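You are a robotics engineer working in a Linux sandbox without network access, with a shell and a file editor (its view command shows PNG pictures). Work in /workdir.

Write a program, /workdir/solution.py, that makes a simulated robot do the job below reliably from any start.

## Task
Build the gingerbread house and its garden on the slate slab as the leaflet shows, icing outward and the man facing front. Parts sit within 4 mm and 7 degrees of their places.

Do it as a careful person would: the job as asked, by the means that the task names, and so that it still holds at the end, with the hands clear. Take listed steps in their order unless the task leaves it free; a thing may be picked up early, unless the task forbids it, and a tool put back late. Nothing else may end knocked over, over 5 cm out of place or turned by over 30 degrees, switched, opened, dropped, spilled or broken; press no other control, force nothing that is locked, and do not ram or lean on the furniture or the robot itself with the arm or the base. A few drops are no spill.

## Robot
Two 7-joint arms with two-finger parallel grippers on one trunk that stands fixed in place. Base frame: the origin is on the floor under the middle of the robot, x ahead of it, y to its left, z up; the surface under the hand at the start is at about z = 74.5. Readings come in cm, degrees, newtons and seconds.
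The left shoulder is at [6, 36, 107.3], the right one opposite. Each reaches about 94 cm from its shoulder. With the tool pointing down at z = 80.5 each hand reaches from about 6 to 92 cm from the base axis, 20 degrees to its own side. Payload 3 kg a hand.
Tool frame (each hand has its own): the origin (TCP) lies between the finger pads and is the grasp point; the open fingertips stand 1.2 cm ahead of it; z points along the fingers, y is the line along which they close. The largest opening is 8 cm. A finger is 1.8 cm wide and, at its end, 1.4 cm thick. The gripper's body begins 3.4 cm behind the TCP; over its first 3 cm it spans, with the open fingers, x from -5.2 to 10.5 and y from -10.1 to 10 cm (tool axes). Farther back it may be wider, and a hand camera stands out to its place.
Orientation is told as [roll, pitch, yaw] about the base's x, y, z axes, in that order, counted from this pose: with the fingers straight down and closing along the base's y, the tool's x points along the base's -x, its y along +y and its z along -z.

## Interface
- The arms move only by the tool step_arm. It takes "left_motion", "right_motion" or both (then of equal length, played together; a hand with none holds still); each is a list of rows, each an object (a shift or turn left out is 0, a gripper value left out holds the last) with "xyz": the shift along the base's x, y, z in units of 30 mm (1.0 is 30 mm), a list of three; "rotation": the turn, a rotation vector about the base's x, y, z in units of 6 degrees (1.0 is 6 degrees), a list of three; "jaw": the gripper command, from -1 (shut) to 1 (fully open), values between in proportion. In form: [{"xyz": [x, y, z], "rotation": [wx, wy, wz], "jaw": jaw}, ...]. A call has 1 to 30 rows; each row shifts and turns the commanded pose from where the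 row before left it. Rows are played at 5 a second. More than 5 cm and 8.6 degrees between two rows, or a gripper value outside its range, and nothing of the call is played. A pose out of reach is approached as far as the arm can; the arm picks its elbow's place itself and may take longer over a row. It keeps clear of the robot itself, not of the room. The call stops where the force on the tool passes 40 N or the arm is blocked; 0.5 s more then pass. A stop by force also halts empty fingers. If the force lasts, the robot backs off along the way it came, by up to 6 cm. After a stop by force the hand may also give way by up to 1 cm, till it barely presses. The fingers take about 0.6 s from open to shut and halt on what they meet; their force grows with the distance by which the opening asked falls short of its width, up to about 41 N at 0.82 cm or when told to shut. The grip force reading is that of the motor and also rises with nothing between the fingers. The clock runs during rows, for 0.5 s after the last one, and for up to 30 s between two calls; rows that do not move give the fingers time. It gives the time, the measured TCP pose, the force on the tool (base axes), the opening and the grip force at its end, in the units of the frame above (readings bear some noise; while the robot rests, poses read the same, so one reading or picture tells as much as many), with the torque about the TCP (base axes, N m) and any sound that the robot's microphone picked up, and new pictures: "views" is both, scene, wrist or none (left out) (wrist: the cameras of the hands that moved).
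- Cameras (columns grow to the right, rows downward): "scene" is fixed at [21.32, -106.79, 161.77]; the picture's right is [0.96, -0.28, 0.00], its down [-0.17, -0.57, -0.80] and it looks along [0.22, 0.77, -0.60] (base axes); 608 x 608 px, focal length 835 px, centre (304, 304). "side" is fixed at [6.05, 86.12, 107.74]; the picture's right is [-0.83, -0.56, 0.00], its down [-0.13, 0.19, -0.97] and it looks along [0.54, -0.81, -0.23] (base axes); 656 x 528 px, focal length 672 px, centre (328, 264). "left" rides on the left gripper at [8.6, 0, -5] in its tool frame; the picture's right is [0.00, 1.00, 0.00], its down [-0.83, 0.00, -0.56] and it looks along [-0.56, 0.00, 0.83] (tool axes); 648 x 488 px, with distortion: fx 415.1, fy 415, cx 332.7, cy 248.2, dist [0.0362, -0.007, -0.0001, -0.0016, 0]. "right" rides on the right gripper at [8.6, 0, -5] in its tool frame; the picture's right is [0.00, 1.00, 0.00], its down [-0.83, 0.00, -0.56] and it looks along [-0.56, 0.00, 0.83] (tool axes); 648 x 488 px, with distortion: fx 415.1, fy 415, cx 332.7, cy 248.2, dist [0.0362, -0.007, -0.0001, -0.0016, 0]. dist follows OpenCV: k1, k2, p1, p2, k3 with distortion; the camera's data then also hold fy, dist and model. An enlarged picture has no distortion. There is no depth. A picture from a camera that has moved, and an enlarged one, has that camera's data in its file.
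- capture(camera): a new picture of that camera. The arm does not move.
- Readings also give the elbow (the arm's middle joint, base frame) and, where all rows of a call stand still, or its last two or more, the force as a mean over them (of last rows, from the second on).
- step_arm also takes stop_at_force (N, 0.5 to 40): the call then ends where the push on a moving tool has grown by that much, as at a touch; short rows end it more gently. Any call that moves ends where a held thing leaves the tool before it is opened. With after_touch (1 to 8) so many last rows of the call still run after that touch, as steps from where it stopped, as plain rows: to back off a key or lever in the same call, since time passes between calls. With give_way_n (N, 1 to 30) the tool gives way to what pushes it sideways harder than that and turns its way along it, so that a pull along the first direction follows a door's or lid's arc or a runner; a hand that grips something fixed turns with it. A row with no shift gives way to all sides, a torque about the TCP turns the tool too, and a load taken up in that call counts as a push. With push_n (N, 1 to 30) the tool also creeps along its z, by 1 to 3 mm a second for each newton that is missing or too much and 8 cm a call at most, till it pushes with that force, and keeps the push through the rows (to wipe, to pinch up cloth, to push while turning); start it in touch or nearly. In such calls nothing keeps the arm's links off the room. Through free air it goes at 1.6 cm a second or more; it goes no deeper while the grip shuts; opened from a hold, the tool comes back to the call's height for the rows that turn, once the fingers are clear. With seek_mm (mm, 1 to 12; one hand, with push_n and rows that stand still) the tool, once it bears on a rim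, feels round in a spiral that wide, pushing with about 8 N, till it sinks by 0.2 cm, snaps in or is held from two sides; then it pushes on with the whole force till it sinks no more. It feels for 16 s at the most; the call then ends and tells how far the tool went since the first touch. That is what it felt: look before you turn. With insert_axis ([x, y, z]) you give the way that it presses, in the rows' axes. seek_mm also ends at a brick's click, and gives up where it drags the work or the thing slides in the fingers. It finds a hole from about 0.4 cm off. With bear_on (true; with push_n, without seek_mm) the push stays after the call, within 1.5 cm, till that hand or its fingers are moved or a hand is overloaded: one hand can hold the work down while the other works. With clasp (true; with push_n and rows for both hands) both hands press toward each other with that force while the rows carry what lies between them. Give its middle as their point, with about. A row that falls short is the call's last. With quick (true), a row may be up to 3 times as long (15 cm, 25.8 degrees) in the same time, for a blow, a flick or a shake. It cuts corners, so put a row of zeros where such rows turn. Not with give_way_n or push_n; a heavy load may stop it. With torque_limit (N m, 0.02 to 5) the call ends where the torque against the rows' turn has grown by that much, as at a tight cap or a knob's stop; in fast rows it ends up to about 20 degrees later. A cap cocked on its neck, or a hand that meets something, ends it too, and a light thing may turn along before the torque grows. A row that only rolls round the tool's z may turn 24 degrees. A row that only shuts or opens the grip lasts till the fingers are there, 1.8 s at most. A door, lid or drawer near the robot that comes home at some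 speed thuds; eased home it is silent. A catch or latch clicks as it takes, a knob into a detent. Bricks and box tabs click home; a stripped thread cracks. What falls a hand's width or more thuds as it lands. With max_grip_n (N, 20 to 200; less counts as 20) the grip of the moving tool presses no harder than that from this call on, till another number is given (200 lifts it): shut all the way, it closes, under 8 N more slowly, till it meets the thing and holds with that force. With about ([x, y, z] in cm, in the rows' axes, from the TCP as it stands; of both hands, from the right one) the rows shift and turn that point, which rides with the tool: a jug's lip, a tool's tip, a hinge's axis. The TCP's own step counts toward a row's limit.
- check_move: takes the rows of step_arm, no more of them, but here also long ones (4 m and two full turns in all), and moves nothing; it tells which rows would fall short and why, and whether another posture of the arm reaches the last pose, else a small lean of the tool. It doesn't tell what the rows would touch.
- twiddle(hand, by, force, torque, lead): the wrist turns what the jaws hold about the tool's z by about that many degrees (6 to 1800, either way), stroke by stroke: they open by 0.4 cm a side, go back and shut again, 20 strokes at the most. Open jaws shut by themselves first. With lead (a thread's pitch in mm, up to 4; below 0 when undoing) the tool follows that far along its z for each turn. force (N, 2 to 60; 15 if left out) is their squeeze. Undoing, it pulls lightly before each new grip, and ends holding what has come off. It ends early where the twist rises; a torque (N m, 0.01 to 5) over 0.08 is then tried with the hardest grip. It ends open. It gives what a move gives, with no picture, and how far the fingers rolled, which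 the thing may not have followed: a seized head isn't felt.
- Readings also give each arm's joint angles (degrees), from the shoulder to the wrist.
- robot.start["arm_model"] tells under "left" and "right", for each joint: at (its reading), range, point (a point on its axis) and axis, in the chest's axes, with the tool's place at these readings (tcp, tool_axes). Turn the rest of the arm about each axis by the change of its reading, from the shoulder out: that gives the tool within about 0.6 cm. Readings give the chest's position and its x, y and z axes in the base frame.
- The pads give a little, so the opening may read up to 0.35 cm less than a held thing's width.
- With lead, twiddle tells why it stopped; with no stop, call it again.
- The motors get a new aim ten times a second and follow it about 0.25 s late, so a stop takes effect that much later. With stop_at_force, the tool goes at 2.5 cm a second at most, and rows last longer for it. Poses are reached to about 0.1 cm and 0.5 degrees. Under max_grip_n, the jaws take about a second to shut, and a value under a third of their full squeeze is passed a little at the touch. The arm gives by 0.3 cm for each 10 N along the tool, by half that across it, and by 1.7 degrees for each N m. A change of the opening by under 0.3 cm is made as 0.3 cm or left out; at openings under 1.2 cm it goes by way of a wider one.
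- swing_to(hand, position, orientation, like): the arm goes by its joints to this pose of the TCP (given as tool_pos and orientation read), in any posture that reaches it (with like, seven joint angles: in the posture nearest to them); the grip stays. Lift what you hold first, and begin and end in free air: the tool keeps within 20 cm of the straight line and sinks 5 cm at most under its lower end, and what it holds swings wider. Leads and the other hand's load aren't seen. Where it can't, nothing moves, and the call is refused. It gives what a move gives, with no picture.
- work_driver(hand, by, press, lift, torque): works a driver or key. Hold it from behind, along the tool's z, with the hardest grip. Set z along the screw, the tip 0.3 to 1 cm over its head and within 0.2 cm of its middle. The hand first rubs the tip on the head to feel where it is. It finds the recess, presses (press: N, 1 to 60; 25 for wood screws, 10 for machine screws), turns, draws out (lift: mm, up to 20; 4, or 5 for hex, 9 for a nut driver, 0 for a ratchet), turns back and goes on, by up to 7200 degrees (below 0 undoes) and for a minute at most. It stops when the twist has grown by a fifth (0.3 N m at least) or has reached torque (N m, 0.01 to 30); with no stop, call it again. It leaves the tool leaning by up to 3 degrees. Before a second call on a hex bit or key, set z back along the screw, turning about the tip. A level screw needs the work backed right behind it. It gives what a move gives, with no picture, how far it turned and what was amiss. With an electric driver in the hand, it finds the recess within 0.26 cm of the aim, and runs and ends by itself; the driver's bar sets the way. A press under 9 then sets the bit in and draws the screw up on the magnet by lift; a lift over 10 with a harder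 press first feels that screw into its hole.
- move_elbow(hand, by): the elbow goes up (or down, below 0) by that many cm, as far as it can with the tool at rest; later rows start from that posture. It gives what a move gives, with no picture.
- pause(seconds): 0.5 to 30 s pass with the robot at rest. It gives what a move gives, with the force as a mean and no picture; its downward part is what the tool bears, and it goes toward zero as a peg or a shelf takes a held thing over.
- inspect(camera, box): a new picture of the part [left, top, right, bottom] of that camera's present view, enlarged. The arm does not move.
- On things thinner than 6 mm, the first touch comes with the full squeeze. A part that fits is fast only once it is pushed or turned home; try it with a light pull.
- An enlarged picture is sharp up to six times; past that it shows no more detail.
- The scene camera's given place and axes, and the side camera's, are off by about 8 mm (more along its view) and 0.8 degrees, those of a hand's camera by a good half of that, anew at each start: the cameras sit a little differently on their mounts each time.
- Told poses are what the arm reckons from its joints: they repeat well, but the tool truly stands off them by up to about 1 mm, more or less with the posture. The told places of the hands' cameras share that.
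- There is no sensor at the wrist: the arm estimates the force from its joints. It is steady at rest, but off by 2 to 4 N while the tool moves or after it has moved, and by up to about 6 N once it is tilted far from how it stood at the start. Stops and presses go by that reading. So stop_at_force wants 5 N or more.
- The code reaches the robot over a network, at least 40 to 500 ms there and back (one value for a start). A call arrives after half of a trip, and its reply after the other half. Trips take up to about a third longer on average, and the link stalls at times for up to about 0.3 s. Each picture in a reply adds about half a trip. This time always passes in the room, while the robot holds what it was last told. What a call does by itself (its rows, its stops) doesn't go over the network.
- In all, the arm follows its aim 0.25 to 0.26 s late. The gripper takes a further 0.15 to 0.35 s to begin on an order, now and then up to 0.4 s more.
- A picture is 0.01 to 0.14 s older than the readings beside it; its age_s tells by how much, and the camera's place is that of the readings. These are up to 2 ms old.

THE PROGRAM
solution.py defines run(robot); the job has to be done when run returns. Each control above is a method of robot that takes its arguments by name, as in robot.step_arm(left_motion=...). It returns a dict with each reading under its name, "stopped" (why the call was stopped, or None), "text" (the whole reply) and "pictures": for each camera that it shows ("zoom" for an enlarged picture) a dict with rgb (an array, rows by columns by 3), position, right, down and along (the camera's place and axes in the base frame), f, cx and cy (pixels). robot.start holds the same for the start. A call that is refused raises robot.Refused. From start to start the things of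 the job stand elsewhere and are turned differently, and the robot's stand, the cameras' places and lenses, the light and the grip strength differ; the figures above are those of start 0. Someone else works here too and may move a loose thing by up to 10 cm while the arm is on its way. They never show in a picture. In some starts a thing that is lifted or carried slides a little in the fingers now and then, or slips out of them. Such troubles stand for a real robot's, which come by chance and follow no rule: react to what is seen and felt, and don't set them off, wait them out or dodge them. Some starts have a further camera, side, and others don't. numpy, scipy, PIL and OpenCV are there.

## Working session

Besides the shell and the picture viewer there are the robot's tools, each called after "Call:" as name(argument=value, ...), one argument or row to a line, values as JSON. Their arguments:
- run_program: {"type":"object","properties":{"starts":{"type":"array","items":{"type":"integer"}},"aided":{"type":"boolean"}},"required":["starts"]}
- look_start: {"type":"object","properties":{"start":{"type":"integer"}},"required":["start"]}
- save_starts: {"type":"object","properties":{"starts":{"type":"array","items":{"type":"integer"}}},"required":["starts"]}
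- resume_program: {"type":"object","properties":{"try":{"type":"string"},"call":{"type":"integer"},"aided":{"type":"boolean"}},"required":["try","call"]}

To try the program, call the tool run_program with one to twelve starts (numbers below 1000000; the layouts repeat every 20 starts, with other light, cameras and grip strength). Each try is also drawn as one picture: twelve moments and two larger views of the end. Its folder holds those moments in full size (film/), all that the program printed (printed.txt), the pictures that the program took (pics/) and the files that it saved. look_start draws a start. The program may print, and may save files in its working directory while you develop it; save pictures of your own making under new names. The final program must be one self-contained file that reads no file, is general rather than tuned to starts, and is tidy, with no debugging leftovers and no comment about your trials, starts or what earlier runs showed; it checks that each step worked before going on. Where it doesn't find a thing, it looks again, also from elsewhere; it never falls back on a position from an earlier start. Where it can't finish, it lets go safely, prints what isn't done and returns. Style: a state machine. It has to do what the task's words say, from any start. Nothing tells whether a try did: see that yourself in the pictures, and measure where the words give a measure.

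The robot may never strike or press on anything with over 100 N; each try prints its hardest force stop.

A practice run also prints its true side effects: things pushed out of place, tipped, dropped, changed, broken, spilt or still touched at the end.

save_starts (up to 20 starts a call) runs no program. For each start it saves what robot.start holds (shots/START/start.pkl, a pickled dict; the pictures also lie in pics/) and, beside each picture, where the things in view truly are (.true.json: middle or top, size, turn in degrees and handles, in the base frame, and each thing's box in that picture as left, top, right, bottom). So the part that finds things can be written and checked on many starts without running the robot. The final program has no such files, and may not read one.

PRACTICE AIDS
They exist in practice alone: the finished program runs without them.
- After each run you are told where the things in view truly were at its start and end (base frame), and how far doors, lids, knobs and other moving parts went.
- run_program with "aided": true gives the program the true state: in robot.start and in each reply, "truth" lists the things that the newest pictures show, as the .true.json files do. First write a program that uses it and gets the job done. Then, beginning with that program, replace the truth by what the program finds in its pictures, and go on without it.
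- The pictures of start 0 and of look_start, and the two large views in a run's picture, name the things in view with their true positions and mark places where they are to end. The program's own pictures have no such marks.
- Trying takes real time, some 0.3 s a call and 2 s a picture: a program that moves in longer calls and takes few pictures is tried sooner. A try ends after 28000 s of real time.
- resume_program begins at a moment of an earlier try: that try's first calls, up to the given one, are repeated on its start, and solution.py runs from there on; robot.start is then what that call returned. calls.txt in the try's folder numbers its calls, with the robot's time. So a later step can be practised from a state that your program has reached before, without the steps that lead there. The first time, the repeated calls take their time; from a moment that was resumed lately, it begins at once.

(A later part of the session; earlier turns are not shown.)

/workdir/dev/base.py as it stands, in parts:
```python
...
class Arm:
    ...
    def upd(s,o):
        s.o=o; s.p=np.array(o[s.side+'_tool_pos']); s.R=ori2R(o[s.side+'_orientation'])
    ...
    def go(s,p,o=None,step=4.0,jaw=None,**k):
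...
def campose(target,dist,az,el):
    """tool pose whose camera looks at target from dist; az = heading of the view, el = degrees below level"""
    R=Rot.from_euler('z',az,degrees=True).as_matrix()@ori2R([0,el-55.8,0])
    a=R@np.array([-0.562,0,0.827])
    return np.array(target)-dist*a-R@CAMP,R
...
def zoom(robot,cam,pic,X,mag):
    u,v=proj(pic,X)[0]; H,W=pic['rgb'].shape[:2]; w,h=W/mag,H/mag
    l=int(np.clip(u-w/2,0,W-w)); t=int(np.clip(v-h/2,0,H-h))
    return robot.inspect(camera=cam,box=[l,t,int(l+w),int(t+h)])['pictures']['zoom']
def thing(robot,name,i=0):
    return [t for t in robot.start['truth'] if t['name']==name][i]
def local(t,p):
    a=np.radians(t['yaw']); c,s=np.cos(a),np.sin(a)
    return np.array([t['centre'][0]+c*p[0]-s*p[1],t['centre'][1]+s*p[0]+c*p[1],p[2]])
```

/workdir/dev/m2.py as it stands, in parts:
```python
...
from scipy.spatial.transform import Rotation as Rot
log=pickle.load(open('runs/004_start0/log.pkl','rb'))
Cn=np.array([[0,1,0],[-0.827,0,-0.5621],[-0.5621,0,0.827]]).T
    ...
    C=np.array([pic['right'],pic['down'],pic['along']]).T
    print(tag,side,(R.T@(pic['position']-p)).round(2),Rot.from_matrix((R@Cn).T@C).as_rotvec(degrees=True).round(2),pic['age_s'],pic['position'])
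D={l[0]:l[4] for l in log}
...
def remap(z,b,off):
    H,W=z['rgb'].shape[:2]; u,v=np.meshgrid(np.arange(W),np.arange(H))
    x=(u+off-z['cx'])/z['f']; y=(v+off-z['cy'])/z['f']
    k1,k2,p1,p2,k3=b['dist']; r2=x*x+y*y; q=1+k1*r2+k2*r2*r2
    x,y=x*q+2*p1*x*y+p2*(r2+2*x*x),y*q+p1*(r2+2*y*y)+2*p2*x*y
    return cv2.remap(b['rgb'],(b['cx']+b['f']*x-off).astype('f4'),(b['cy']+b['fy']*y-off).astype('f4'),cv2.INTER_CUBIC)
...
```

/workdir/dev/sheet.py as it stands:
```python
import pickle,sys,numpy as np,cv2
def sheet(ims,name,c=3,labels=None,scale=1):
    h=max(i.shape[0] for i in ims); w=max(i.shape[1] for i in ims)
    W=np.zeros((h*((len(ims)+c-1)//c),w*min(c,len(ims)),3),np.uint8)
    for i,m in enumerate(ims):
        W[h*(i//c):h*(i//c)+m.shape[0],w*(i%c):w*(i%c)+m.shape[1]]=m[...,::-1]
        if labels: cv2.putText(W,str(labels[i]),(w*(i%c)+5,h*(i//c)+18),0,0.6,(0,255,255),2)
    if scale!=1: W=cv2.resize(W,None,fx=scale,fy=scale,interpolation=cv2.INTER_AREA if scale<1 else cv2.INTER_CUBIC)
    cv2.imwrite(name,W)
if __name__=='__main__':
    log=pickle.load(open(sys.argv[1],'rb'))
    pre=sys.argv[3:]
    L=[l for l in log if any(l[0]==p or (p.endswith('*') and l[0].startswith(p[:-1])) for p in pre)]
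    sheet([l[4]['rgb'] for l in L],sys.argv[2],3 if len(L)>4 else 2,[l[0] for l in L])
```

Call:
run_program(
  starts=[0],
)

```text
start 0: the program ran to its end; ended at 58 s after 42 calls; force stops 0; side effects: none; picture: runs/005_start0/film.png
truly, at the start (base frame, cm): slate slab middle [49.8, 3.9, 75.6], turned -84.0 degrees; gingerbread wall middle [42.1, 32.5, 78.3], turned -86.0 degrees; gingerbread door gable middle [56.5, 33.4, 80.9], turned -86.0 degrees; short biscuit tree middle [41.3, 43.9, 78.3], turned -86.0 degrees; tall biscuit tree middle [55.8, 44.9, 79.3], turned -86.0 degrees; gingerbread roof middle [45.2, -22.4, 76.4], turned -87.0 degrees; gingerbread wall middle [49.0, 32.9, 78.3], turned -86.0 degrees; gingerbread plain gable middle [64.5, 33.9, 80.9], turned -86.0 degrees; short biscuit tree middle [48.3, 44.4, 78.3], turned -86.0 degrees; tall biscuit tree middle [63.8, 45.4, 79.3], turned -86.0 degrees; gingerbread roof middle [40.6, -38.4, 76.4], turned 147.0 degrees; gingerbread man middle [63.2, -21.9, 78.6], turned -87.0 degrees; chocolate biscuit fence middle [63.7, -31.9, 77.0], turned -87.0 degrees; candy stick middle [57.0, -27.3, 76.6], turned 4.0 degrees; first biscuit board middle [53.3, 37.2, 75.3], turned -86.0 degrees; gingerbread leaflet middle [85.9, 0.6, 87.8], turned -85.0 degrees
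truly, at the end (base frame, cm): slate slab middle [49.8, 3.9, 75.6], turned -84.0 degrees; gingerbread wall middle [42.1, 32.5, 78.3], turned -86.0 degrees; gingerbread door gable middle [56.5, 33.4, 80.9], turned -86.0 degrees; short biscuit tree middle [41.3, 43.9, 78.3], turned -86.0 degrees; tall biscuit tree middle [55.8, 44.9, 79.3], turned -86.0 degrees; gingerbread roof middle [45.2, -22.4, 76.4], turned -87.0 degrees; gingerbread wall middle [49.0, 32.9, 78.3], turned -86.0 degrees; gingerbread plain gable middle [64.5, 33.9, 80.9], turned -86.0 degrees; short biscuit tree middle [48.3, 44.4, 78.3], turned -86.0 degrees; tall biscuit tree middle [63.8, 45.4, 79.3], turned -86.0 degrees; gingerbread roof middle [40.6, -38.4, 76.4], turned 147.0 degrees; gingerbread man middle [63.2, -21.9, 78.6], turned -87.0 degrees; chocolate biscuit fence middle [63.7, -31.9, 77.0], turned -87.0 degrees; candy stick middle [57.0, -27.3, 76.6], turned 4.0 degrees; first biscuit board middle [53.3, 37.2, 75.3], turned -86.0 degrees; second biscuit board middle [52.5, -28.5, 75.4], turned -87.0 degrees
right at [ 55.08 -20.08 107.97] [0.1, -0.1, 0.0] [19.0, -5.8, -1.0, 124.1, 0.0, 61.6, 17.9]
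right at [ 51.92 -12.92 110.44] [-0.8, -55.9, 90.8] [40.8, -12.1, -27.1, 135.3, 61.4, 58.0, -112.9]
left at [ 52.06  17.93 102.94] [0.2, 0.1, 0.0] [2.3, -6.5, 18.9, 132.2, 2.4, 54.1, 19.7]
left at [ 52.05  17.97 103.01] [-0.1, 0.1, -90.1] [7.7, -6.4, 13.5, 132.2, 1.8, 54.2, -70.1]
left at [ 51.97  18.01 103.  ] [-0.1, 0.0, -90.4] [7.7, -6.6, 13.5, 132.4, 1.9, 54.1, -70.4]
left at [ 52.02  17.99 102.97] [0.4, -0.1, -89.9] [7.7, -6.7, 13.5, 132.7, 1.9, 53.5, -69.9]
left at [ 52.03  17.98 102.99] [-0.1, 0.1, -89.9] [7.7, -6.4, 13.5, 132.3, 1.8, 54.1, -69.9]
left at [ 51.97  18.01 102.95] [-0.1, 0.1, -89.9] [7.7, -6.5, 13.5, 132.4, 1.9, 54.1, -69.9]
left at [ 51.97  17.98 102.99] [0.0, -0.3, 179.7] [12.9, -6.4, 8.4, 132.2, 1.3, 54.4, -159.8]
left at [ 51.98  18.01 102.99] [-0.3, 0.1, -89.8] [8.6, -6.5, 12.6, 132.3, 1.8, 54.4, -69.8]
left at [ 51.97  15.09 106.03] [1.6, -79.9, -91.5] [9.1, -0.3, -6.7, 138.1, 85.0, 80.8, -137.5]
```

```bash
cd /workdir; python3 dev/sheet.py runs/005_start0/log.pkl /tmp/a.png side_z0 side_z1 front_z0 front_z1 front_z2 frontshut_z0 side2_z0 below_z0 side;  python3 dev/sheet.py runs/005_start0/log.pkl /tmp/b.png 'own*'
```

```text
(no output)
```

View /tmp/a.png

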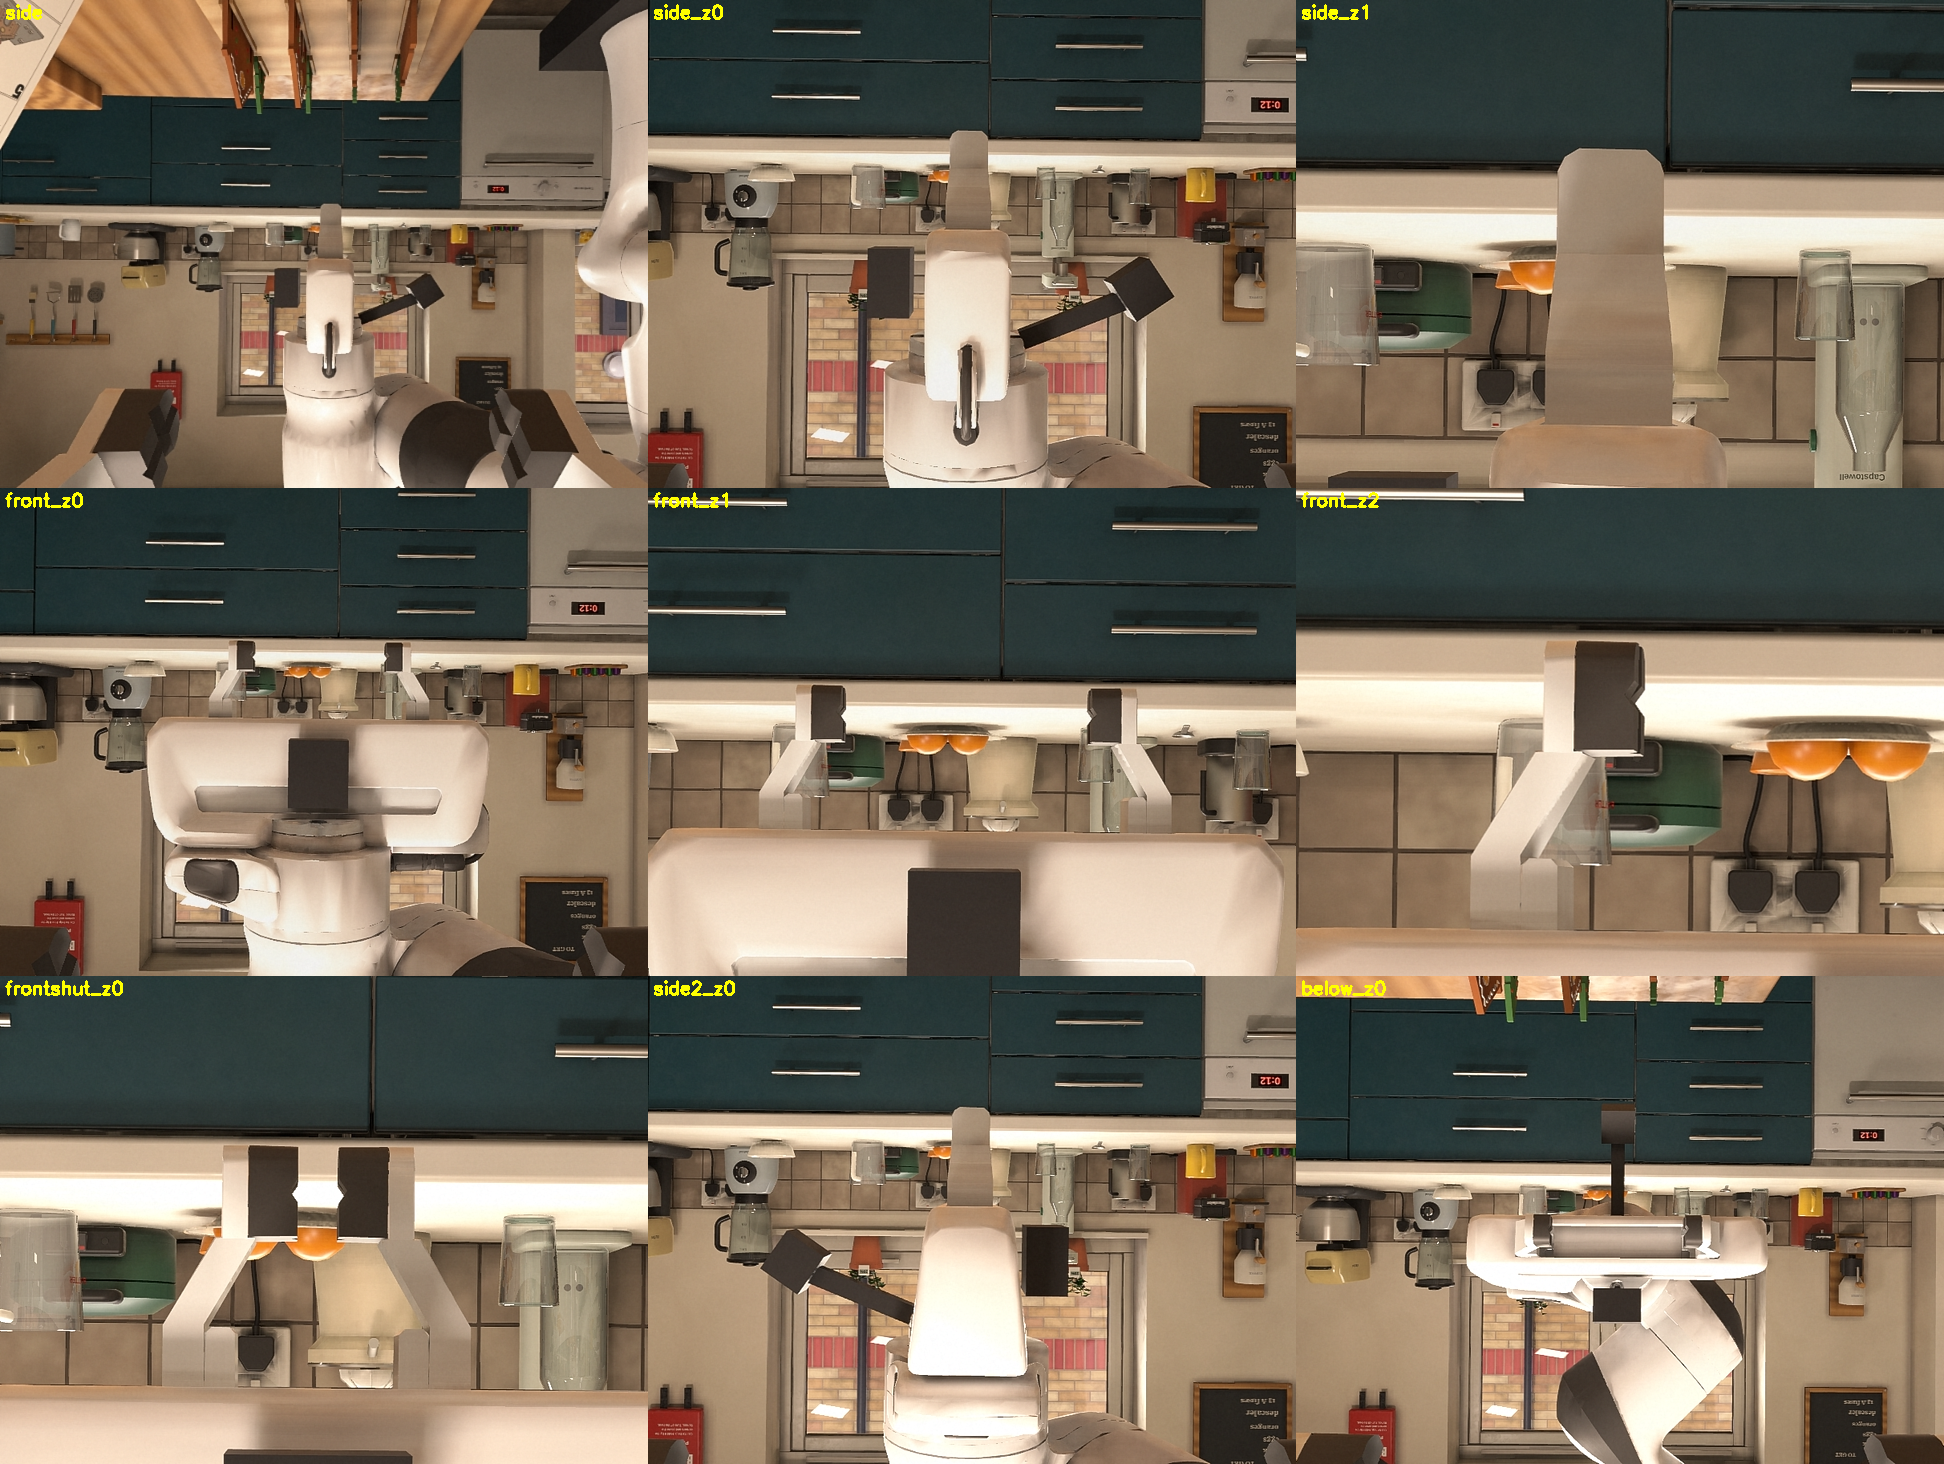

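View /tmp/b.png

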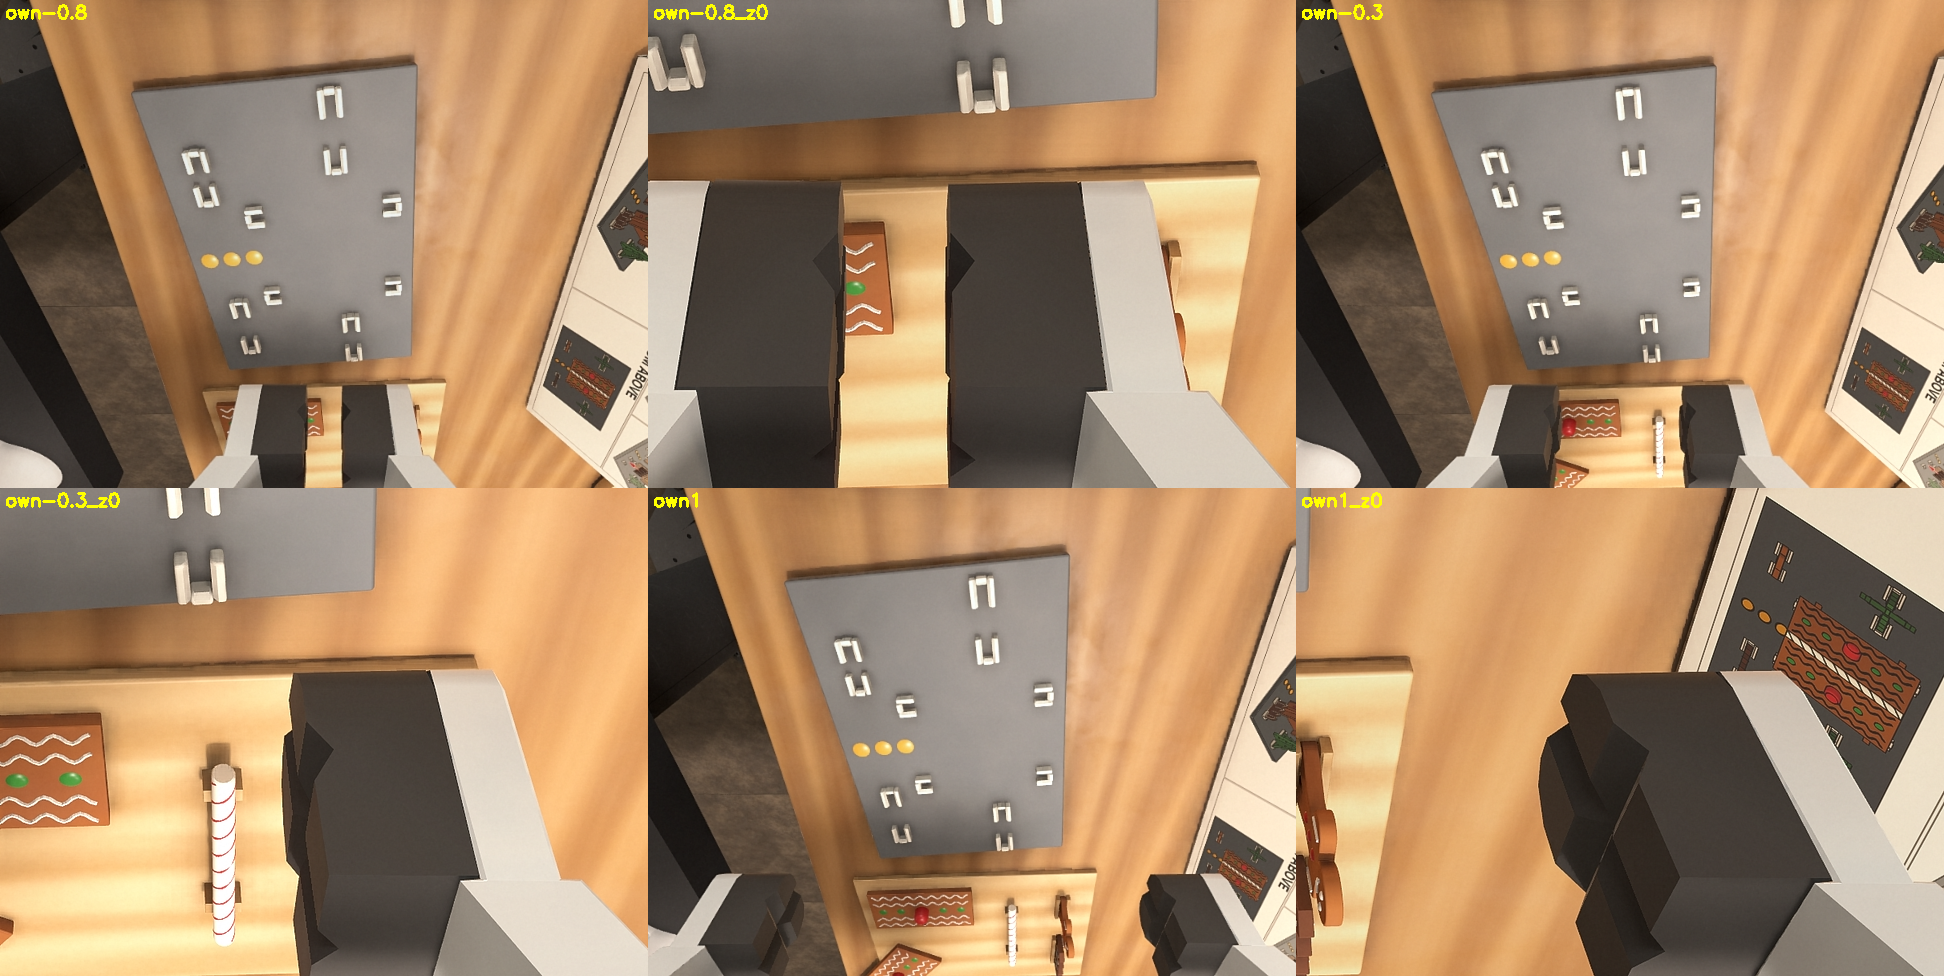

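```bash
cd /workdir; cat > dev/eng.py <<'E'
import numpy as np, cv2
from scipy.spatial.transform import Rotation as Rot
def pose(R=None,p=(0,0,0)):
    T=np.eye(4); T[:3,3]=p
    if R is not None: T[:3,:3]=R
    return T
def rot(axis,deg): return Rot.from_euler(axis,deg,degrees=True).as_matrix()
def twist(v): return pose(Rot.from_rotvec(v[3:],degrees=True).as_matrix(),v[:3])
def inv(T): return pose(T[:3,:3].T,-T[:3,:3].T@T[:3,3])
def apply(T,P): return np.asarray(P,float)@T[:3,:3].T+T[:3,3]
def told(pic):
    return pose(Rot.from_matrix(np.array([pic['right'],pic['down'],pic['along']]).T).as_matrix(),pic['position'])
def pix(pic,X):
    x=X[...,0]/X[...,2]; y=X[...,1]/X[...,2]
    if 'dist' in pic:
        k1,k2,p1,p2,k3=pic['dist']; r2=x*x+y*y; q=1+k1*r2+k2*r2*r2+k3*r2**3
        x,y=x*q+2*p1*x*y+p2*(r2+2*x*x),y*q+p1*(r2+2*y*y)+2*p2*x*y
    return np.stack([pic['cx']-.5+pic['f']*x,pic['cy']-.5+pic.get('fy',pic['f'])*y],-1)
def rays(pic,uv):
    K=np.array([[pic['f'],0,pic['cx']-.5],[0,pic.get('fy',pic['f']),pic['cy']-.5],[0,0,1]])
    n=cv2.undistortPoints(np.array(uv,float).reshape(-1,1,2),K,np.array(pic.get('dist',np.zeros(5)))).reshape(-1,2)
    return np.c_[n,np.ones(len(n))]
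def edge_search(pic,uv,n,r):
    im=cv2.GaussianBlur(pic['rgb'].astype('f4'),(0,0),0.6)
    s=np.arange(-r-1,r+1.01,0.5); t=np.c_[-n[:,1],n[:,0]]
    prof=0
    for k in(-1,0,1):
        q=(uv+k*t)[:,None]+s[None,:,None]*n[:,None]
        prof=prof+cv2.remap(im,q[...,0].astype('f4'),q[...,1].astype('f4'),cv2.INTER_LINEAR,borderMode=cv2.BORDER_REPLICATE)/3
    g=np.linalg.norm(prof[:,2:]-prof[:,:-2],axis=2); s=s[1:-1]
    pk=(g[:,1:-1]>=g[:,:-2])&(g[:,1:-1]>g[:,2:])
    sc=pk*g[:,1:-1]*np.exp(-.5*(s[1:-1]/r)**2); i=sc.argmax(1)+1; a=np.arange(len(uv))
    d=g[a,i-1]-2*g[a,i]+g[a,i+1]
    return s[i]+.25*(g[a,i-1]-g[a,i+1])/np.minimum(d,-1e-6),sc.max(1)
def ortho(pic,Tc,T,x0,x1,y0,y1,k):
    """picture resampled on the plane z=0 of frame T, y up"""
    x=np.arange(x0*k,x1*k+1)/k; y=np.arange(y1*k,y0*k-1,-1)/k
    X,Y=np.meshgrid(x,y); uv=pix(pic,apply(inv(Tc)@T,np.stack([X,Y,0*X],-1)))
    return cv2.remap(pic['rgb'],uv[...,0].astype('f4'),uv[...,1].astype('f4'),cv2.INTER_CUBIC)
def grid(im,x0,x1,y0,y1,k,step=1.0,fine=0.1):
    im=im.copy(); H,W=im.shape[:2]
    for v in np.arange(np.ceil(x0/step)*step,x1+1e-6,step):
        c=int(round((v-x0)*k)); im[::4,min(c,W-1)]=(0,255,255); cv2.putText(im,f'{v:g}',(c+2,H-4),0,0.4,(0,255,255),1)
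    for v in np.arange(np.ceil(y0/step)*step,y1+1e-6,step):
        r=int(round((y1-v)*k)); im[min(r,H-1),::4]=(0,255,255); cv2.putText(im,f'{v:g}',(2,r-2),0,0.4,(0,255,255),1)
    return im
E
cat > dev/m3.py <<'E'
import sys; sys.path.insert(0,'dev')
from eng import *; import pickle
from scipy.optimize import least_squares
log=pickle.load(open('runs/004_start0/log.pkl','rb'))
V=[l for l in log if l[0].split('_')[0] in('top','obl0','obl90','obl45','oblm60')]
Cn=pose(np.array([[0,1,0],[-0.827,0,-0.5621],[-0.5621,0,0.827]]).T,[8.6,0,-5]); Cn[:3,:3]=Rot.from_matrix(Cn[:3,:3]).as_matrix()
def model(g):
    hx,hy,dy,dd,dr,dz=g; P=[];T=[]
    for s in(-1,1):
        for t in np.linspace(-.95,.95,40):
            P+= [[t*hx,s*hy,0],[s*hx,t*hy,0]]; T+=[[1,0,0],[0,1,0]]
    for i in(-1,0,1):
        for a in np.linspace(0,2*np.pi,24,endpoint=False):
            P.append([dr*np.cos(a),dy+i*dd+dr*np.sin(a),dz]); T.append([-np.sin(a),np.cos(a),0])
    return np.array(P),np.array(T)
for mode in('cam','tool'):
    x=np.array([49.8,3.9,75.7,-84, 0,0,0,0,0,0, 15.5,10.5,-6.5,2.1,0.75,0.05])
    def cam(l,x):
        Tc=told(l[4]) if mode=='cam' else pose(told(l[4])[:3,:3]@Cn[:3,:3].T,l[2])@Cn
        return Tc@twist(x[4:10])
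    def pr(l,x,d=0):
        P,T=model(x[10:]); return pix(l[4],apply(inv(cam(l,x))@pose(rot('z',x[3]),x[:3]),P+d*T))
    for r in(10,8,5,3,2,2):
        obs=[]
        for l in V:
            mag=l[4]['f']/415
            if mag>1.1 and r>3: continue
            uv=pr(l,x); t=pr(l,x,.01)-uv; t/=np.linalg.norm(t,axis=1)[:,None]; n=np.c_[t[:,1],-t[:,0]]
            ok=(uv>8).all(1)&(uv[:,0]<640)&(uv[:,1]<(480 if mag>1.1 else 380))
            P,T=model(x[10:]); c=apply(inv(pose(rot('z',x[3]),x[:3])),cam(l,x)[:3,3])
            ok[:160]&=~(((np.abs(P[:160,0])>15.4)&(P[:160,0]*np.sign(c[0])>0)&(abs(c[0])>15.4))|((np.abs(P[:160,1])>10.4)&(P[:160,1]*np.sign(c[1])>0)&(abs(c[1])>10.4)))
            if not ok.any(): continue
            s,g=edge_search(l[4],uv[ok],n[ok],r*(2 if mag>1.1 else 1))
            obs.append((l,ok,uv[ok]+s[:,None]*n[ok],n[ok],mag**.5))
        f=lambda x,split=False:[((pr(l,x)[ok]-q)*n).sum(1)/m for l,ok,q,n,m in obs]
        def F(y): return np.r_[np.concatenate(f(y)),(y[10:12]-[15.5,10.5])*(100 if r>3 else 1),(y[12:]-x[12:])*.5,(y[2]-75.7)*30]
        x=least_squares(F,x,loss='cauchy',f_scale=r/8).x
    print(mode,x.round(3)); print([(o[0][0],round(float(np.median(np.abs(e))),2)) for o,e in zip(obs,f(x))])
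    if mode=='cam': np.save('/tmp/cal0.npy',x)
E
python3 dev/m3.py
```

```text
cam [ 4.9831e+01  3.9610e+00  7.5932e+01 -8.4018e+01 -1.8700e-01 -1.3600e-01
 -7.8200e-01  7.0000e-01  4.9100e-01 -2.8000e-01  1.5535e+01  1.0498e+01
 -6.6620e+00  2.1130e+00  7.9600e-01  7.2000e-02]
[('top', 0.15), ('top_z0', 0.29), ('top_z1', 0.11), ('top_z2', 1.51), ('top_z3', 1.23), ('top_z4', 0.08), ('top_z5', 0.04), ('top_z6', 0.09), ('top_z7', 0.06), ('obl0', 0.13), ('obl90', 0.16), ('obl90_z1', 1.35), ('obl45', 0.18), ('oblm60', 0.22)]
tool [ 4.9804e+01  3.9400e+00  7.5910e+01 -8.4394e+01 -6.3000e-02 -1.2900e-01
 -1.2170e+00  7.0800e-01  2.3200e-01  8.7000e-02  1.5674e+01  1.0596e+01
 -6.7480e+00  2.1380e+00  8.0500e-01  4.5000e-02]
[('top', 0.15), ('top_z0', 0.1), ('top_z1', 1.63), ('top_z2', 1.58), ('top_z3', 1.26), ('top_z4', 0.11), ('top_z5', 0.34), ('top_z6', 0.14), ('top_z7', 0.11), ('obl0', 0.24), ('obl90', 0.14), ('obl90_z1', 0.58), ('obl45', 0.15), ('oblm60', 0.23)]
```

```bash
cd /workdir; cat > dev/m4.py <<'E'
import sys; sys.path.insert(0,'dev')
from eng import *; import pickle
from sheet import sheet
log=pickle.load(open('runs/004_start0/log.pkl','rb')); D={l[0]:l[4] for l in log}
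x=np.load('/tmp/cal0.npy'); S=pose(rot('z',x[3]),x[:3]); C=twist(x[4:10])
ims=[]
for t,(cx,cy) in zip(range(8),[(-11.3,4),(11.3,4),(-8.4,-7),(8.4,-7),(-4.5,8.3),(4.5,8.3),(-3,-4),(3,-4)]):
    p=D[f'top_z{t}']; b=(cx-4.2,cx+4.2,cy-2,cy+2,110)
    ims.append(grid(ortho(p,told(p)@C,S@pose(p=[0,0,.85]),*b),*b))
sheet(ims,'/tmp/a.png',2)
E
python3 dev/m4.py
```

```text
(no output)
```

View /tmp/a.png

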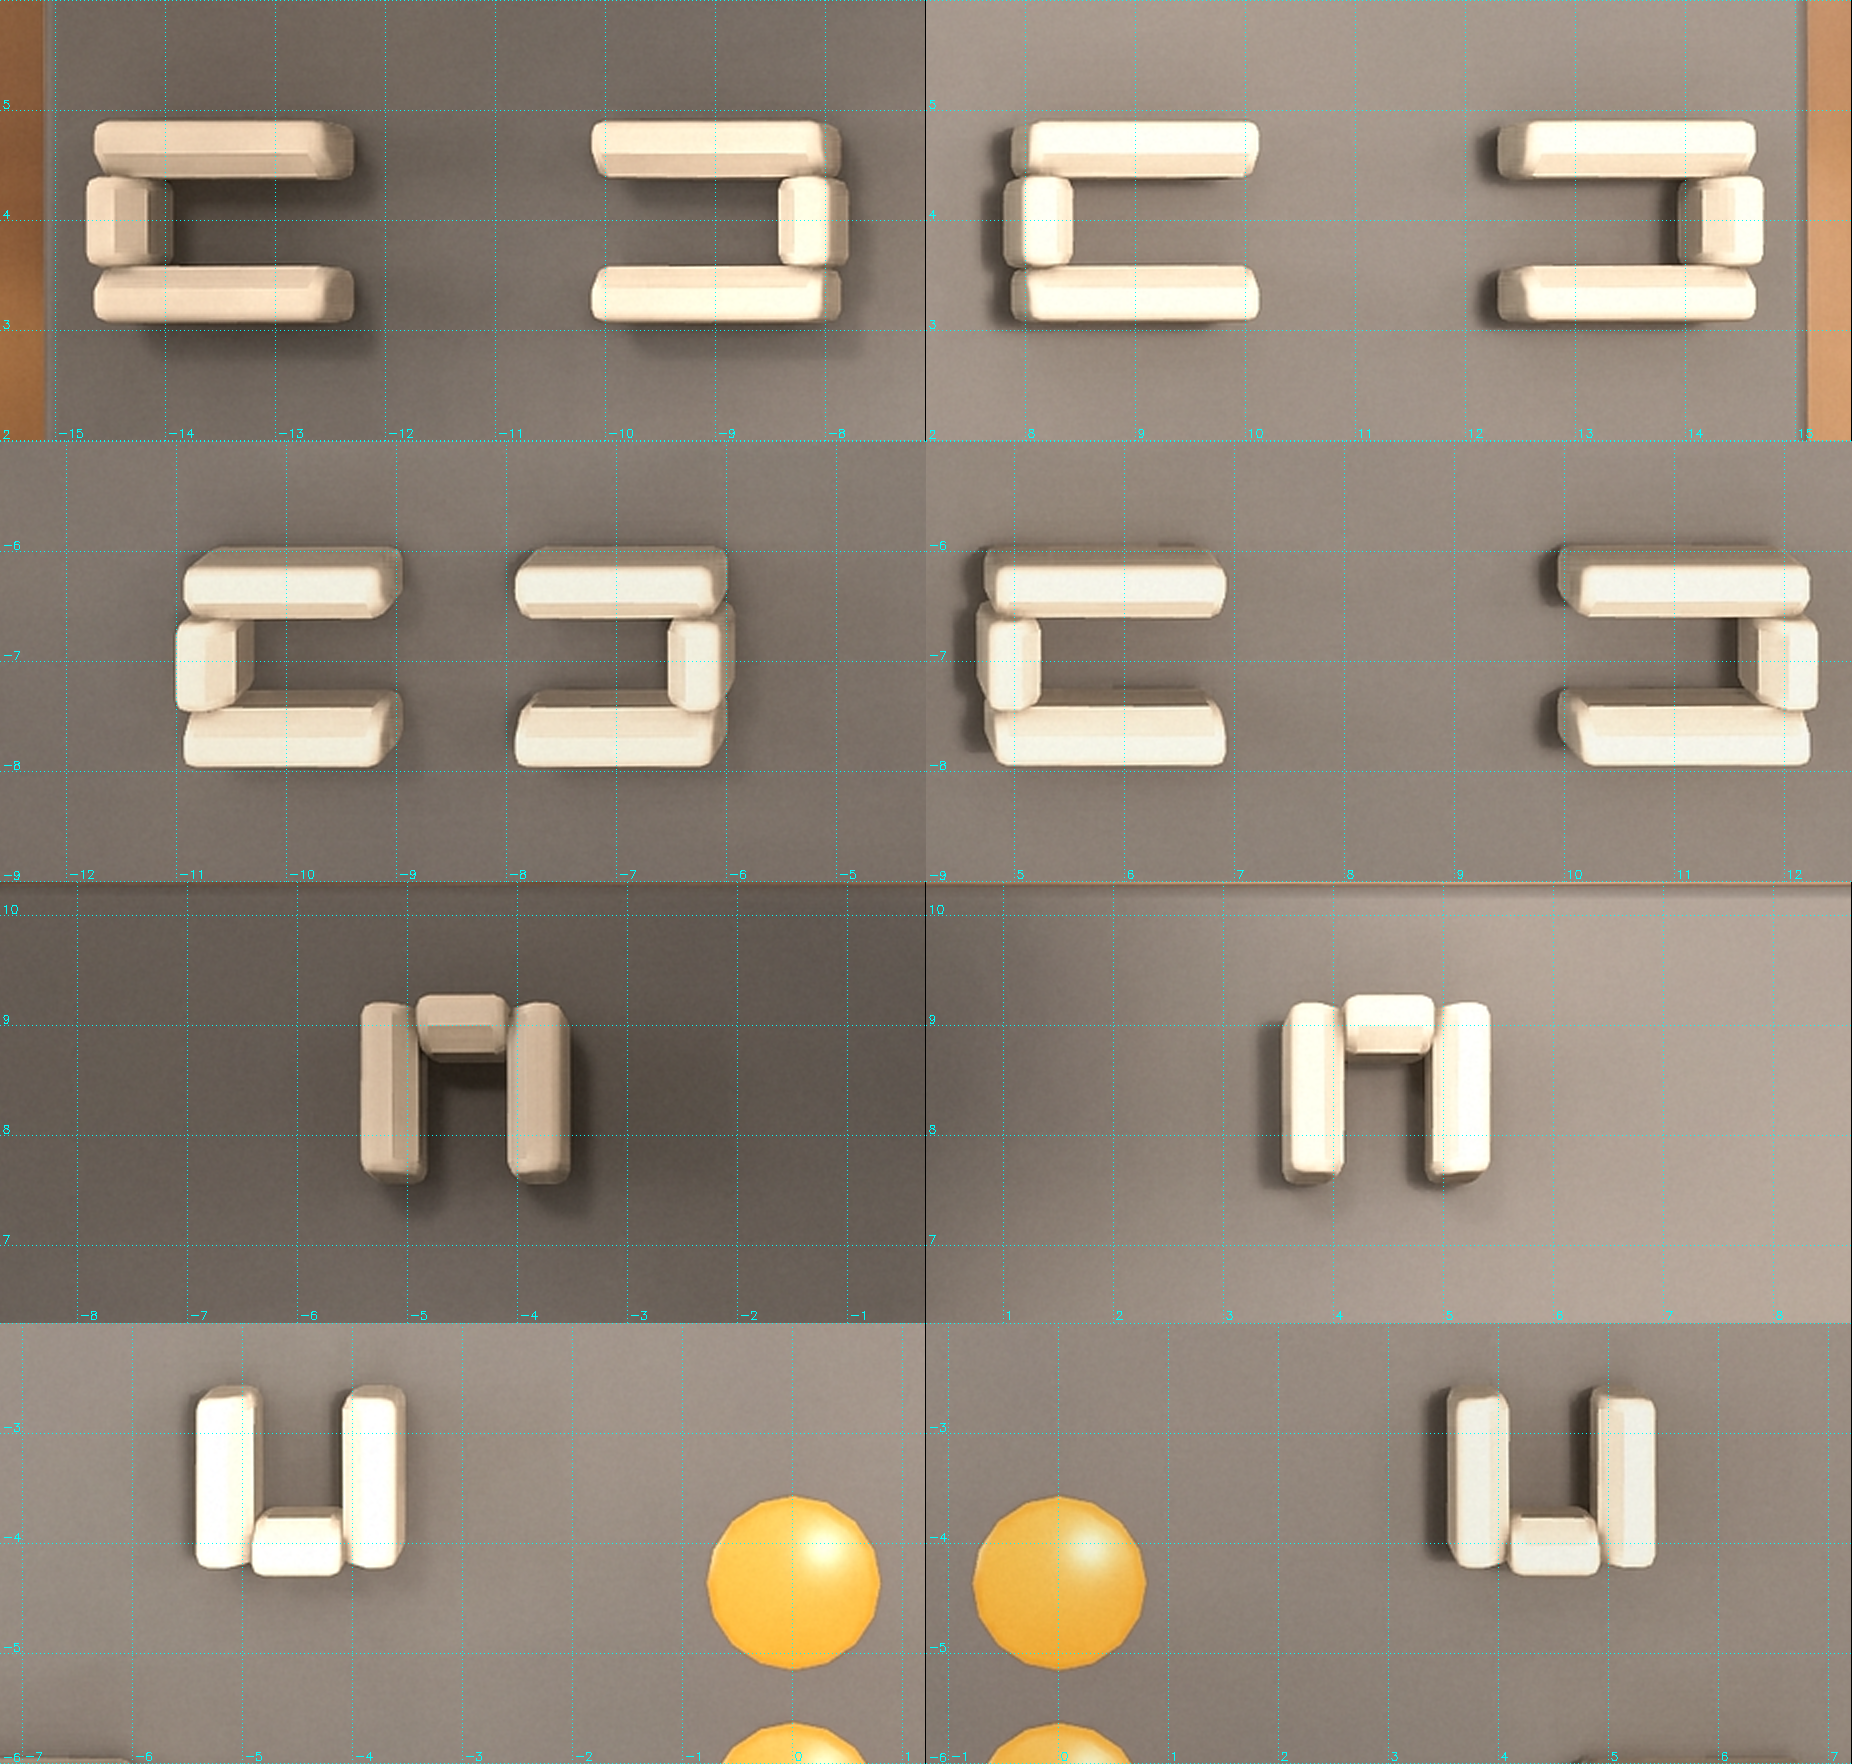

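```bash
cd /workdir; cat dev/base.py > solution.py; cat >> solution.py <<'E'
def run(robot):
    L=Arm(robot,'left'); R=Arm(robot,'right'); log=[]
    def shot(A,tag,zs=()):
        o=robot.pause(seconds=0.5); L.upd(o); R.upd(o); B=L if A is R else R
        pic=robot.capture(camera=A.side)['pictures'][A.side]
        log.append((tag,A.side,A.p,A.R,pic,B.p,B.R,o['left_grip_width'],o['right_grip_width']))
        for i,(X,m) in enumerate(zs):
            log.append((f'{tag}_z{i}',A.side,A.p,A.R,zoom(robot,A.side,pic,X,m),B.p,B.R,o['left_grip_width'],o['right_grip_width']))
    def jaw(A,j,**k):
        o=robot.step_arm(**{A.side+'_motion':[{'jaw':j}]},**k); print('jaw',j,o['clock'],o[A.side+'_grip_width'],o[A.side+'_finger_force'],o[A.side+'_ft_force'],o['stopped']); A.upd(o)
    R.go([50,-25,106],[0,0,0])
    S=thing(robot,'slate slab'); c=local(S,[0,0,75.7])
    for i,(d,az,el) in enumerate([(30,6,88),(30,-84,60),(30,6,55),(30,-174,60),(30,60,62)]):
        L.go(*campose(c,d,[az,az,az,az,az][i],el)) if i!=4 else (L.go(L.p,[0,0,-60]),L.go(*campose(c,d,az,el)))
        shot(L,f'slab{i}')
    L.go([48,25,100],[0,0,0]); L.go([48,25,100],[0,0,-86])
    for k in range(4):
        o=robot.step_arm(left_motion=[{'xyz':[0,0,0]}]); print('zero',o['left_tool_pos'],o['left_orientation'])
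    for k in range(6):
        o=robot.step_arm(left_motion=[{'xyz':[0.01,0,0],'rotation':[0,0,0.02]}]); print('small',o['left_tool_pos'],o['left_orientation'])
    L.upd(o)
    R.go(*campose([48,12,94],30,90,0))
    for name,z,mag in[('gingerbread wall',80.3,2.6),('gingerbread door gable',84.9,2.6),('short biscuit tree',80.5,4.5),('tall biscuit tree',82.3,3.6)]:
        t=thing(robot,name); p=np.array([*t['centre'][:2],z])
        L.go([*p[:2],98],[0,0,t['yaw']],jaw=-0.3); L.go(p,[0,0,t['yaw']],step=2,stop_at_force=12)
        jaw(L,-1,max_grip_n=20); robot.pause(seconds=1)
        L.go(p+[0,0,2],step=1); L.go([*p[:2],99]); 
        mid=z-t['centre'][2]
        L.go([48,14,99],[0,0,0]); L.go([48,12,94+mid],[0,0,0])
        shot(R,name.split()[0][:2]+name.split()[1],[([48,12,94],mag)]); shot(L,'own'+name.split()[0][:2]+name.split()[1])
        L.go([48,14,99],[0,0,0]); L.go([*p[:2],99],[0,0,t['yaw']]); L.go(p+[0,0,1.5],[0,0,t['yaw']]); o=L.go(p+[0,0,0.05],[0,0,t['yaw']],step=0.5,stop_at_force=8); print(o['text'][:300])
        jaw(L,-0.3); L.go([*p[:2],98])
    t=thing(robot,'gingerbread roof'); p=np.array([*t['centre'][:2],77.4])
    R.go([48,-22,100],[0,0,90]); R.go([*p[:2],85],[0,0,t['yaw']+180],jaw=0); R.go(p,step=2,stop_at_force=12); jaw(R,-1,max_grip_n=20); robot.pause(seconds=1)
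    R.go(p+[0,0,3],step=1); R.go([48,-14,97],[0,0,90]); shot(R,'ownroof')
    L.go([48,25,105],[0,0,-90]); L.go(*campose([48,-14,96],28,-90,0)); shot(L,'roofside',[([48,-14,96],2.2),([48,-14,96],6)])
    R.go([48,-14,97],[0,0,0]); shot(L,'roofend',[([48,-14,96],3)])
    R.go([48,-14,98],[45,0,0]); shot(L,'roofunder',[([48,-14,96],2)])
    R.go([48,-18,97],[0,0,0]); R.go([*p[:2],85],[0,0,t['yaw']+180]); R.go(p+[0,0,.1],step=2,stop_at_force=8); jaw(R,0); R.go([*p[:2],90])
    pickle.dump(log,open('log.pkl','wb'))
E
```

```text
(no output)
```

Call:
run_program(
  starts=[0],
  aided=true,
)

```text
start 0: the program ran to its end; ended at 252 s after 134 calls; force stops 0; side effects: none; picture: runs/006_start0/film.png
truly, at the start (base frame, cm): slate slab middle [49.8, 3.9, 75.6], turned -84.0 degrees; gingerbread wall middle [42.1, 32.5, 78.3], turned -86.0 degrees; gingerbread door gable middle [56.5, 33.4, 80.9], turned -86.0 degrees; short biscuit tree middle [41.3, 43.9, 78.3], turned -86.0 degrees; tall biscuit tree middle [55.8, 44.9, 79.3], turned -86.0 degrees; gingerbread roof middle [45.2, -22.4, 76.4], turned -87.0 degrees; gingerbread wall middle [49.0, 32.9, 78.3], turned -86.0 degrees; gingerbread plain gable middle [64.5, 33.9, 80.9], turned -86.0 degrees; short biscuit tree middle [48.3, 44.4, 78.3], turned -86.0 degrees; tall biscuit tree middle [63.8, 45.4, 79.3], turned -86.0 degrees; gingerbread roof middle [40.6, -38.4, 76.4], turned 147.0 degrees; gingerbread man middle [63.2, -21.9, 78.6], turned -87.0 degrees; chocolate biscuit fence middle [63.7, -31.9, 77.0], turned -87.0 degrees; candy stick middle [57.0, -27.3, 76.6], turned 4.0 degrees; first biscuit board middle [53.3, 37.2, 75.3], turned -86.0 degrees; gingerbread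 leaflet middle [85.9, 0.6, 87.8], turned -85.0 degrees
truly, at the end (base frame, cm): slate slab middle [49.8, 3.9, 75.6], turned -84.0 degrees; gingerbread wall middle [42.1, 32.5, 78.3], turned -86.0 degrees; gingerbread door gable middle [56.5, 33.4, 80.9], turned -86.0 degrees; short biscuit tree middle [41.4, 43.9, 78.3], turned -86.0 degrees; tall biscuit tree middle [55.8, 44.9, 79.3], turned -86.0 degrees; gingerbread roof middle [45.2, -22.4, 76.4], turned -87.0 degrees; gingerbread wall middle [49.1, 32.9, 78.3], turned -86.0 degrees; gingerbread plain gable middle [64.5, 33.9, 80.9], turned -86.0 degrees; short biscuit tree middle [48.3, 44.4, 78.3], turned -86.0 degrees; tall biscuit tree middle [63.8, 45.4, 79.3], turned -86.0 degrees; gingerbread roof middle [40.6, -38.4, 76.4], turned 147.0 degrees; gingerbread man middle [63.2, -21.9, 78.6], turned -87.0 degrees; chocolate biscuit fence middle [63.7, -31.9, 77.0], turned -87.0 degrees; candy stick middle [57.0, -27.3, 76.6], turned 4.0 degrees; second biscuit board middle [52.5, -28.5, 75.4], turned -87.0 degrees; gingerbread leaflet middle [85.9, 0.6, 87.8], turned -85.0 degrees
-0.3, -0.3, -86.0] [-121.0, -42.9, 113.2, 131.3, 59.2, 47.2, -135.7]
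left at [55.77 44.93 99.04] [0.2, -0.3, -85.9] [-101.6, -37.7, 85.8, 130.0, 44.2, 61.8, -127.5]
left at [47.99 13.92 99.04] [0.0, 0.1, 0.2] [-63.4, -66.1, 78.2, 133.0, 64.7, 82.1, -16.9]
left at [47.98 11.98 97.01] [-0.2, 0.2, 0.0] [-63.3, -66.1, 81.6, 132.2, 66.9, 80.3, -15.3]
left at [48.03 13.99 99.  ] [0.1, 0.0, -0.1] [-63.5, -66.3, 78.3, 133.0, 64.7, 82.0, -17.2]
left at [55.84 44.82 98.99] [-0.2, 0.0, -86.2] [-102.0, -38.2, 86.2, 129.6, 44.1, 62.2, -127.5]
left at [55.83 45.02 83.78] [0.2, -0.1, -85.8] [-121.6, -43.1, 114.1, 131.4, 60.1, 46.2, -136.0]
left at [55.74 44.81 82.31] [0.2, -0.1, -85.9] [-123.0, -44.2, 116.6, 131.1, 62.1, 45.0, -137.0]
clock: 198.2
left_tool_pos: [55.74, 44.81, 82.31]
left_orientation: [0.2, -0.1, -85.9]
left_ft_force: [1.5, -0.1, 2.1]
left_torque: [0.15, 0.06, -0.03]
left_grip_width: 0.66
left_finger_force: 23.2
left_joint angles: [-123.0, -44.2, 116.6, 131.1, 62.1, 45.0, -137.0]
left_elbow: [25.6, 19.29, 127.41]
jaw -0.3 199.7 2.76 0.0 [1.1, -0.3, 2.4] None
left at [55.78 44.87 98.02] [0.1, 0.0, -85.9] [-102.5, -37.3, 87.5, 130.5, 44.3, 60.1, -127.3]
right at [ 48.01 -22.08  99.96] [0.2, 0.0, 90.1] [41.1, -13.4, -22.7, 143.8, -6.7, 49.0, -66.7]
right at [ 45.19 -22.26  85.05] [0.3, 0.2, 93.0] [42.0, 4.7, -21.8, 153.3, 4.4, 22.8, -76.7]
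right at [ 45.15 -22.41  77.33] [0.4, 0.2, 93.0] [36.5, 19.8, -12.7, 150.3, 21.6, 11.6, -89.7]
jaw -1 212.2 1.65 16.8 [1.5, 2.0, -0.3] None
right at [ 45.22 -22.37  80.41] [0.4, 0.2, 92.9] [40.6, 13.9, -18.1, 151.9, 15.6, 15.9, -85.0]
right at [ 47.96 -14.05  97.08] [-0.1, 0.0, 90.1] [47.7, -4.7, -20.0, 140.0, -2.4, 44.4, -60.7]
left at [ 47.95  25.08 104.99] [0.1, -0.1, -89.9] [-61.6, -51.7, 65.5, 137.9, 47.5, 76.0, -112.5]
left at [ 48.04   4.92 100.37] [0.1, -55.7, -90.5] [-61.3, -22.8, 82.1, 139.7, 93.0, 69.3, -127.4]
right at [ 48.02 -14.01  96.9 ] [0.1, -0.3, 0.0] [41.6, -4.4, -14.0, 140.2, -1.6, 43.8, 28.9]
right at [ 47.98 -13.97  97.97] [45.0, 0.0, -0.1] [52.0, -7.6, -34.2, 145.8, 62.4, 44.2, -30.6]
right at [ 48.05 -18.02  97.04] [0.0, 0.1, -0.3] [41.2, -7.3, -18.1, 143.0, -3.3, 44.1, 25.9]
right at [ 45.14 -22.34  84.97] [0.2, 0.2, 92.9] [39.8, 4.6, -19.8, 153.5, 3.7, 22.5, -76.3]
right at [ 45.17 -22.38  77.55] [0.2, 0.2, 92.9] [35.8, 19.3, -12.3, 150.6, 20.2, 11.4, -88.5]
jaw 0 249.8 4.06 0.1 [-0.1, 2.2, -1.9] None
right at [ 45.29 -22.49  90.06] [0.2, 0.2, 92.9] [42.3, -4.6, -23.9, 153.1, -3.9, 31.4, -71.1]
```

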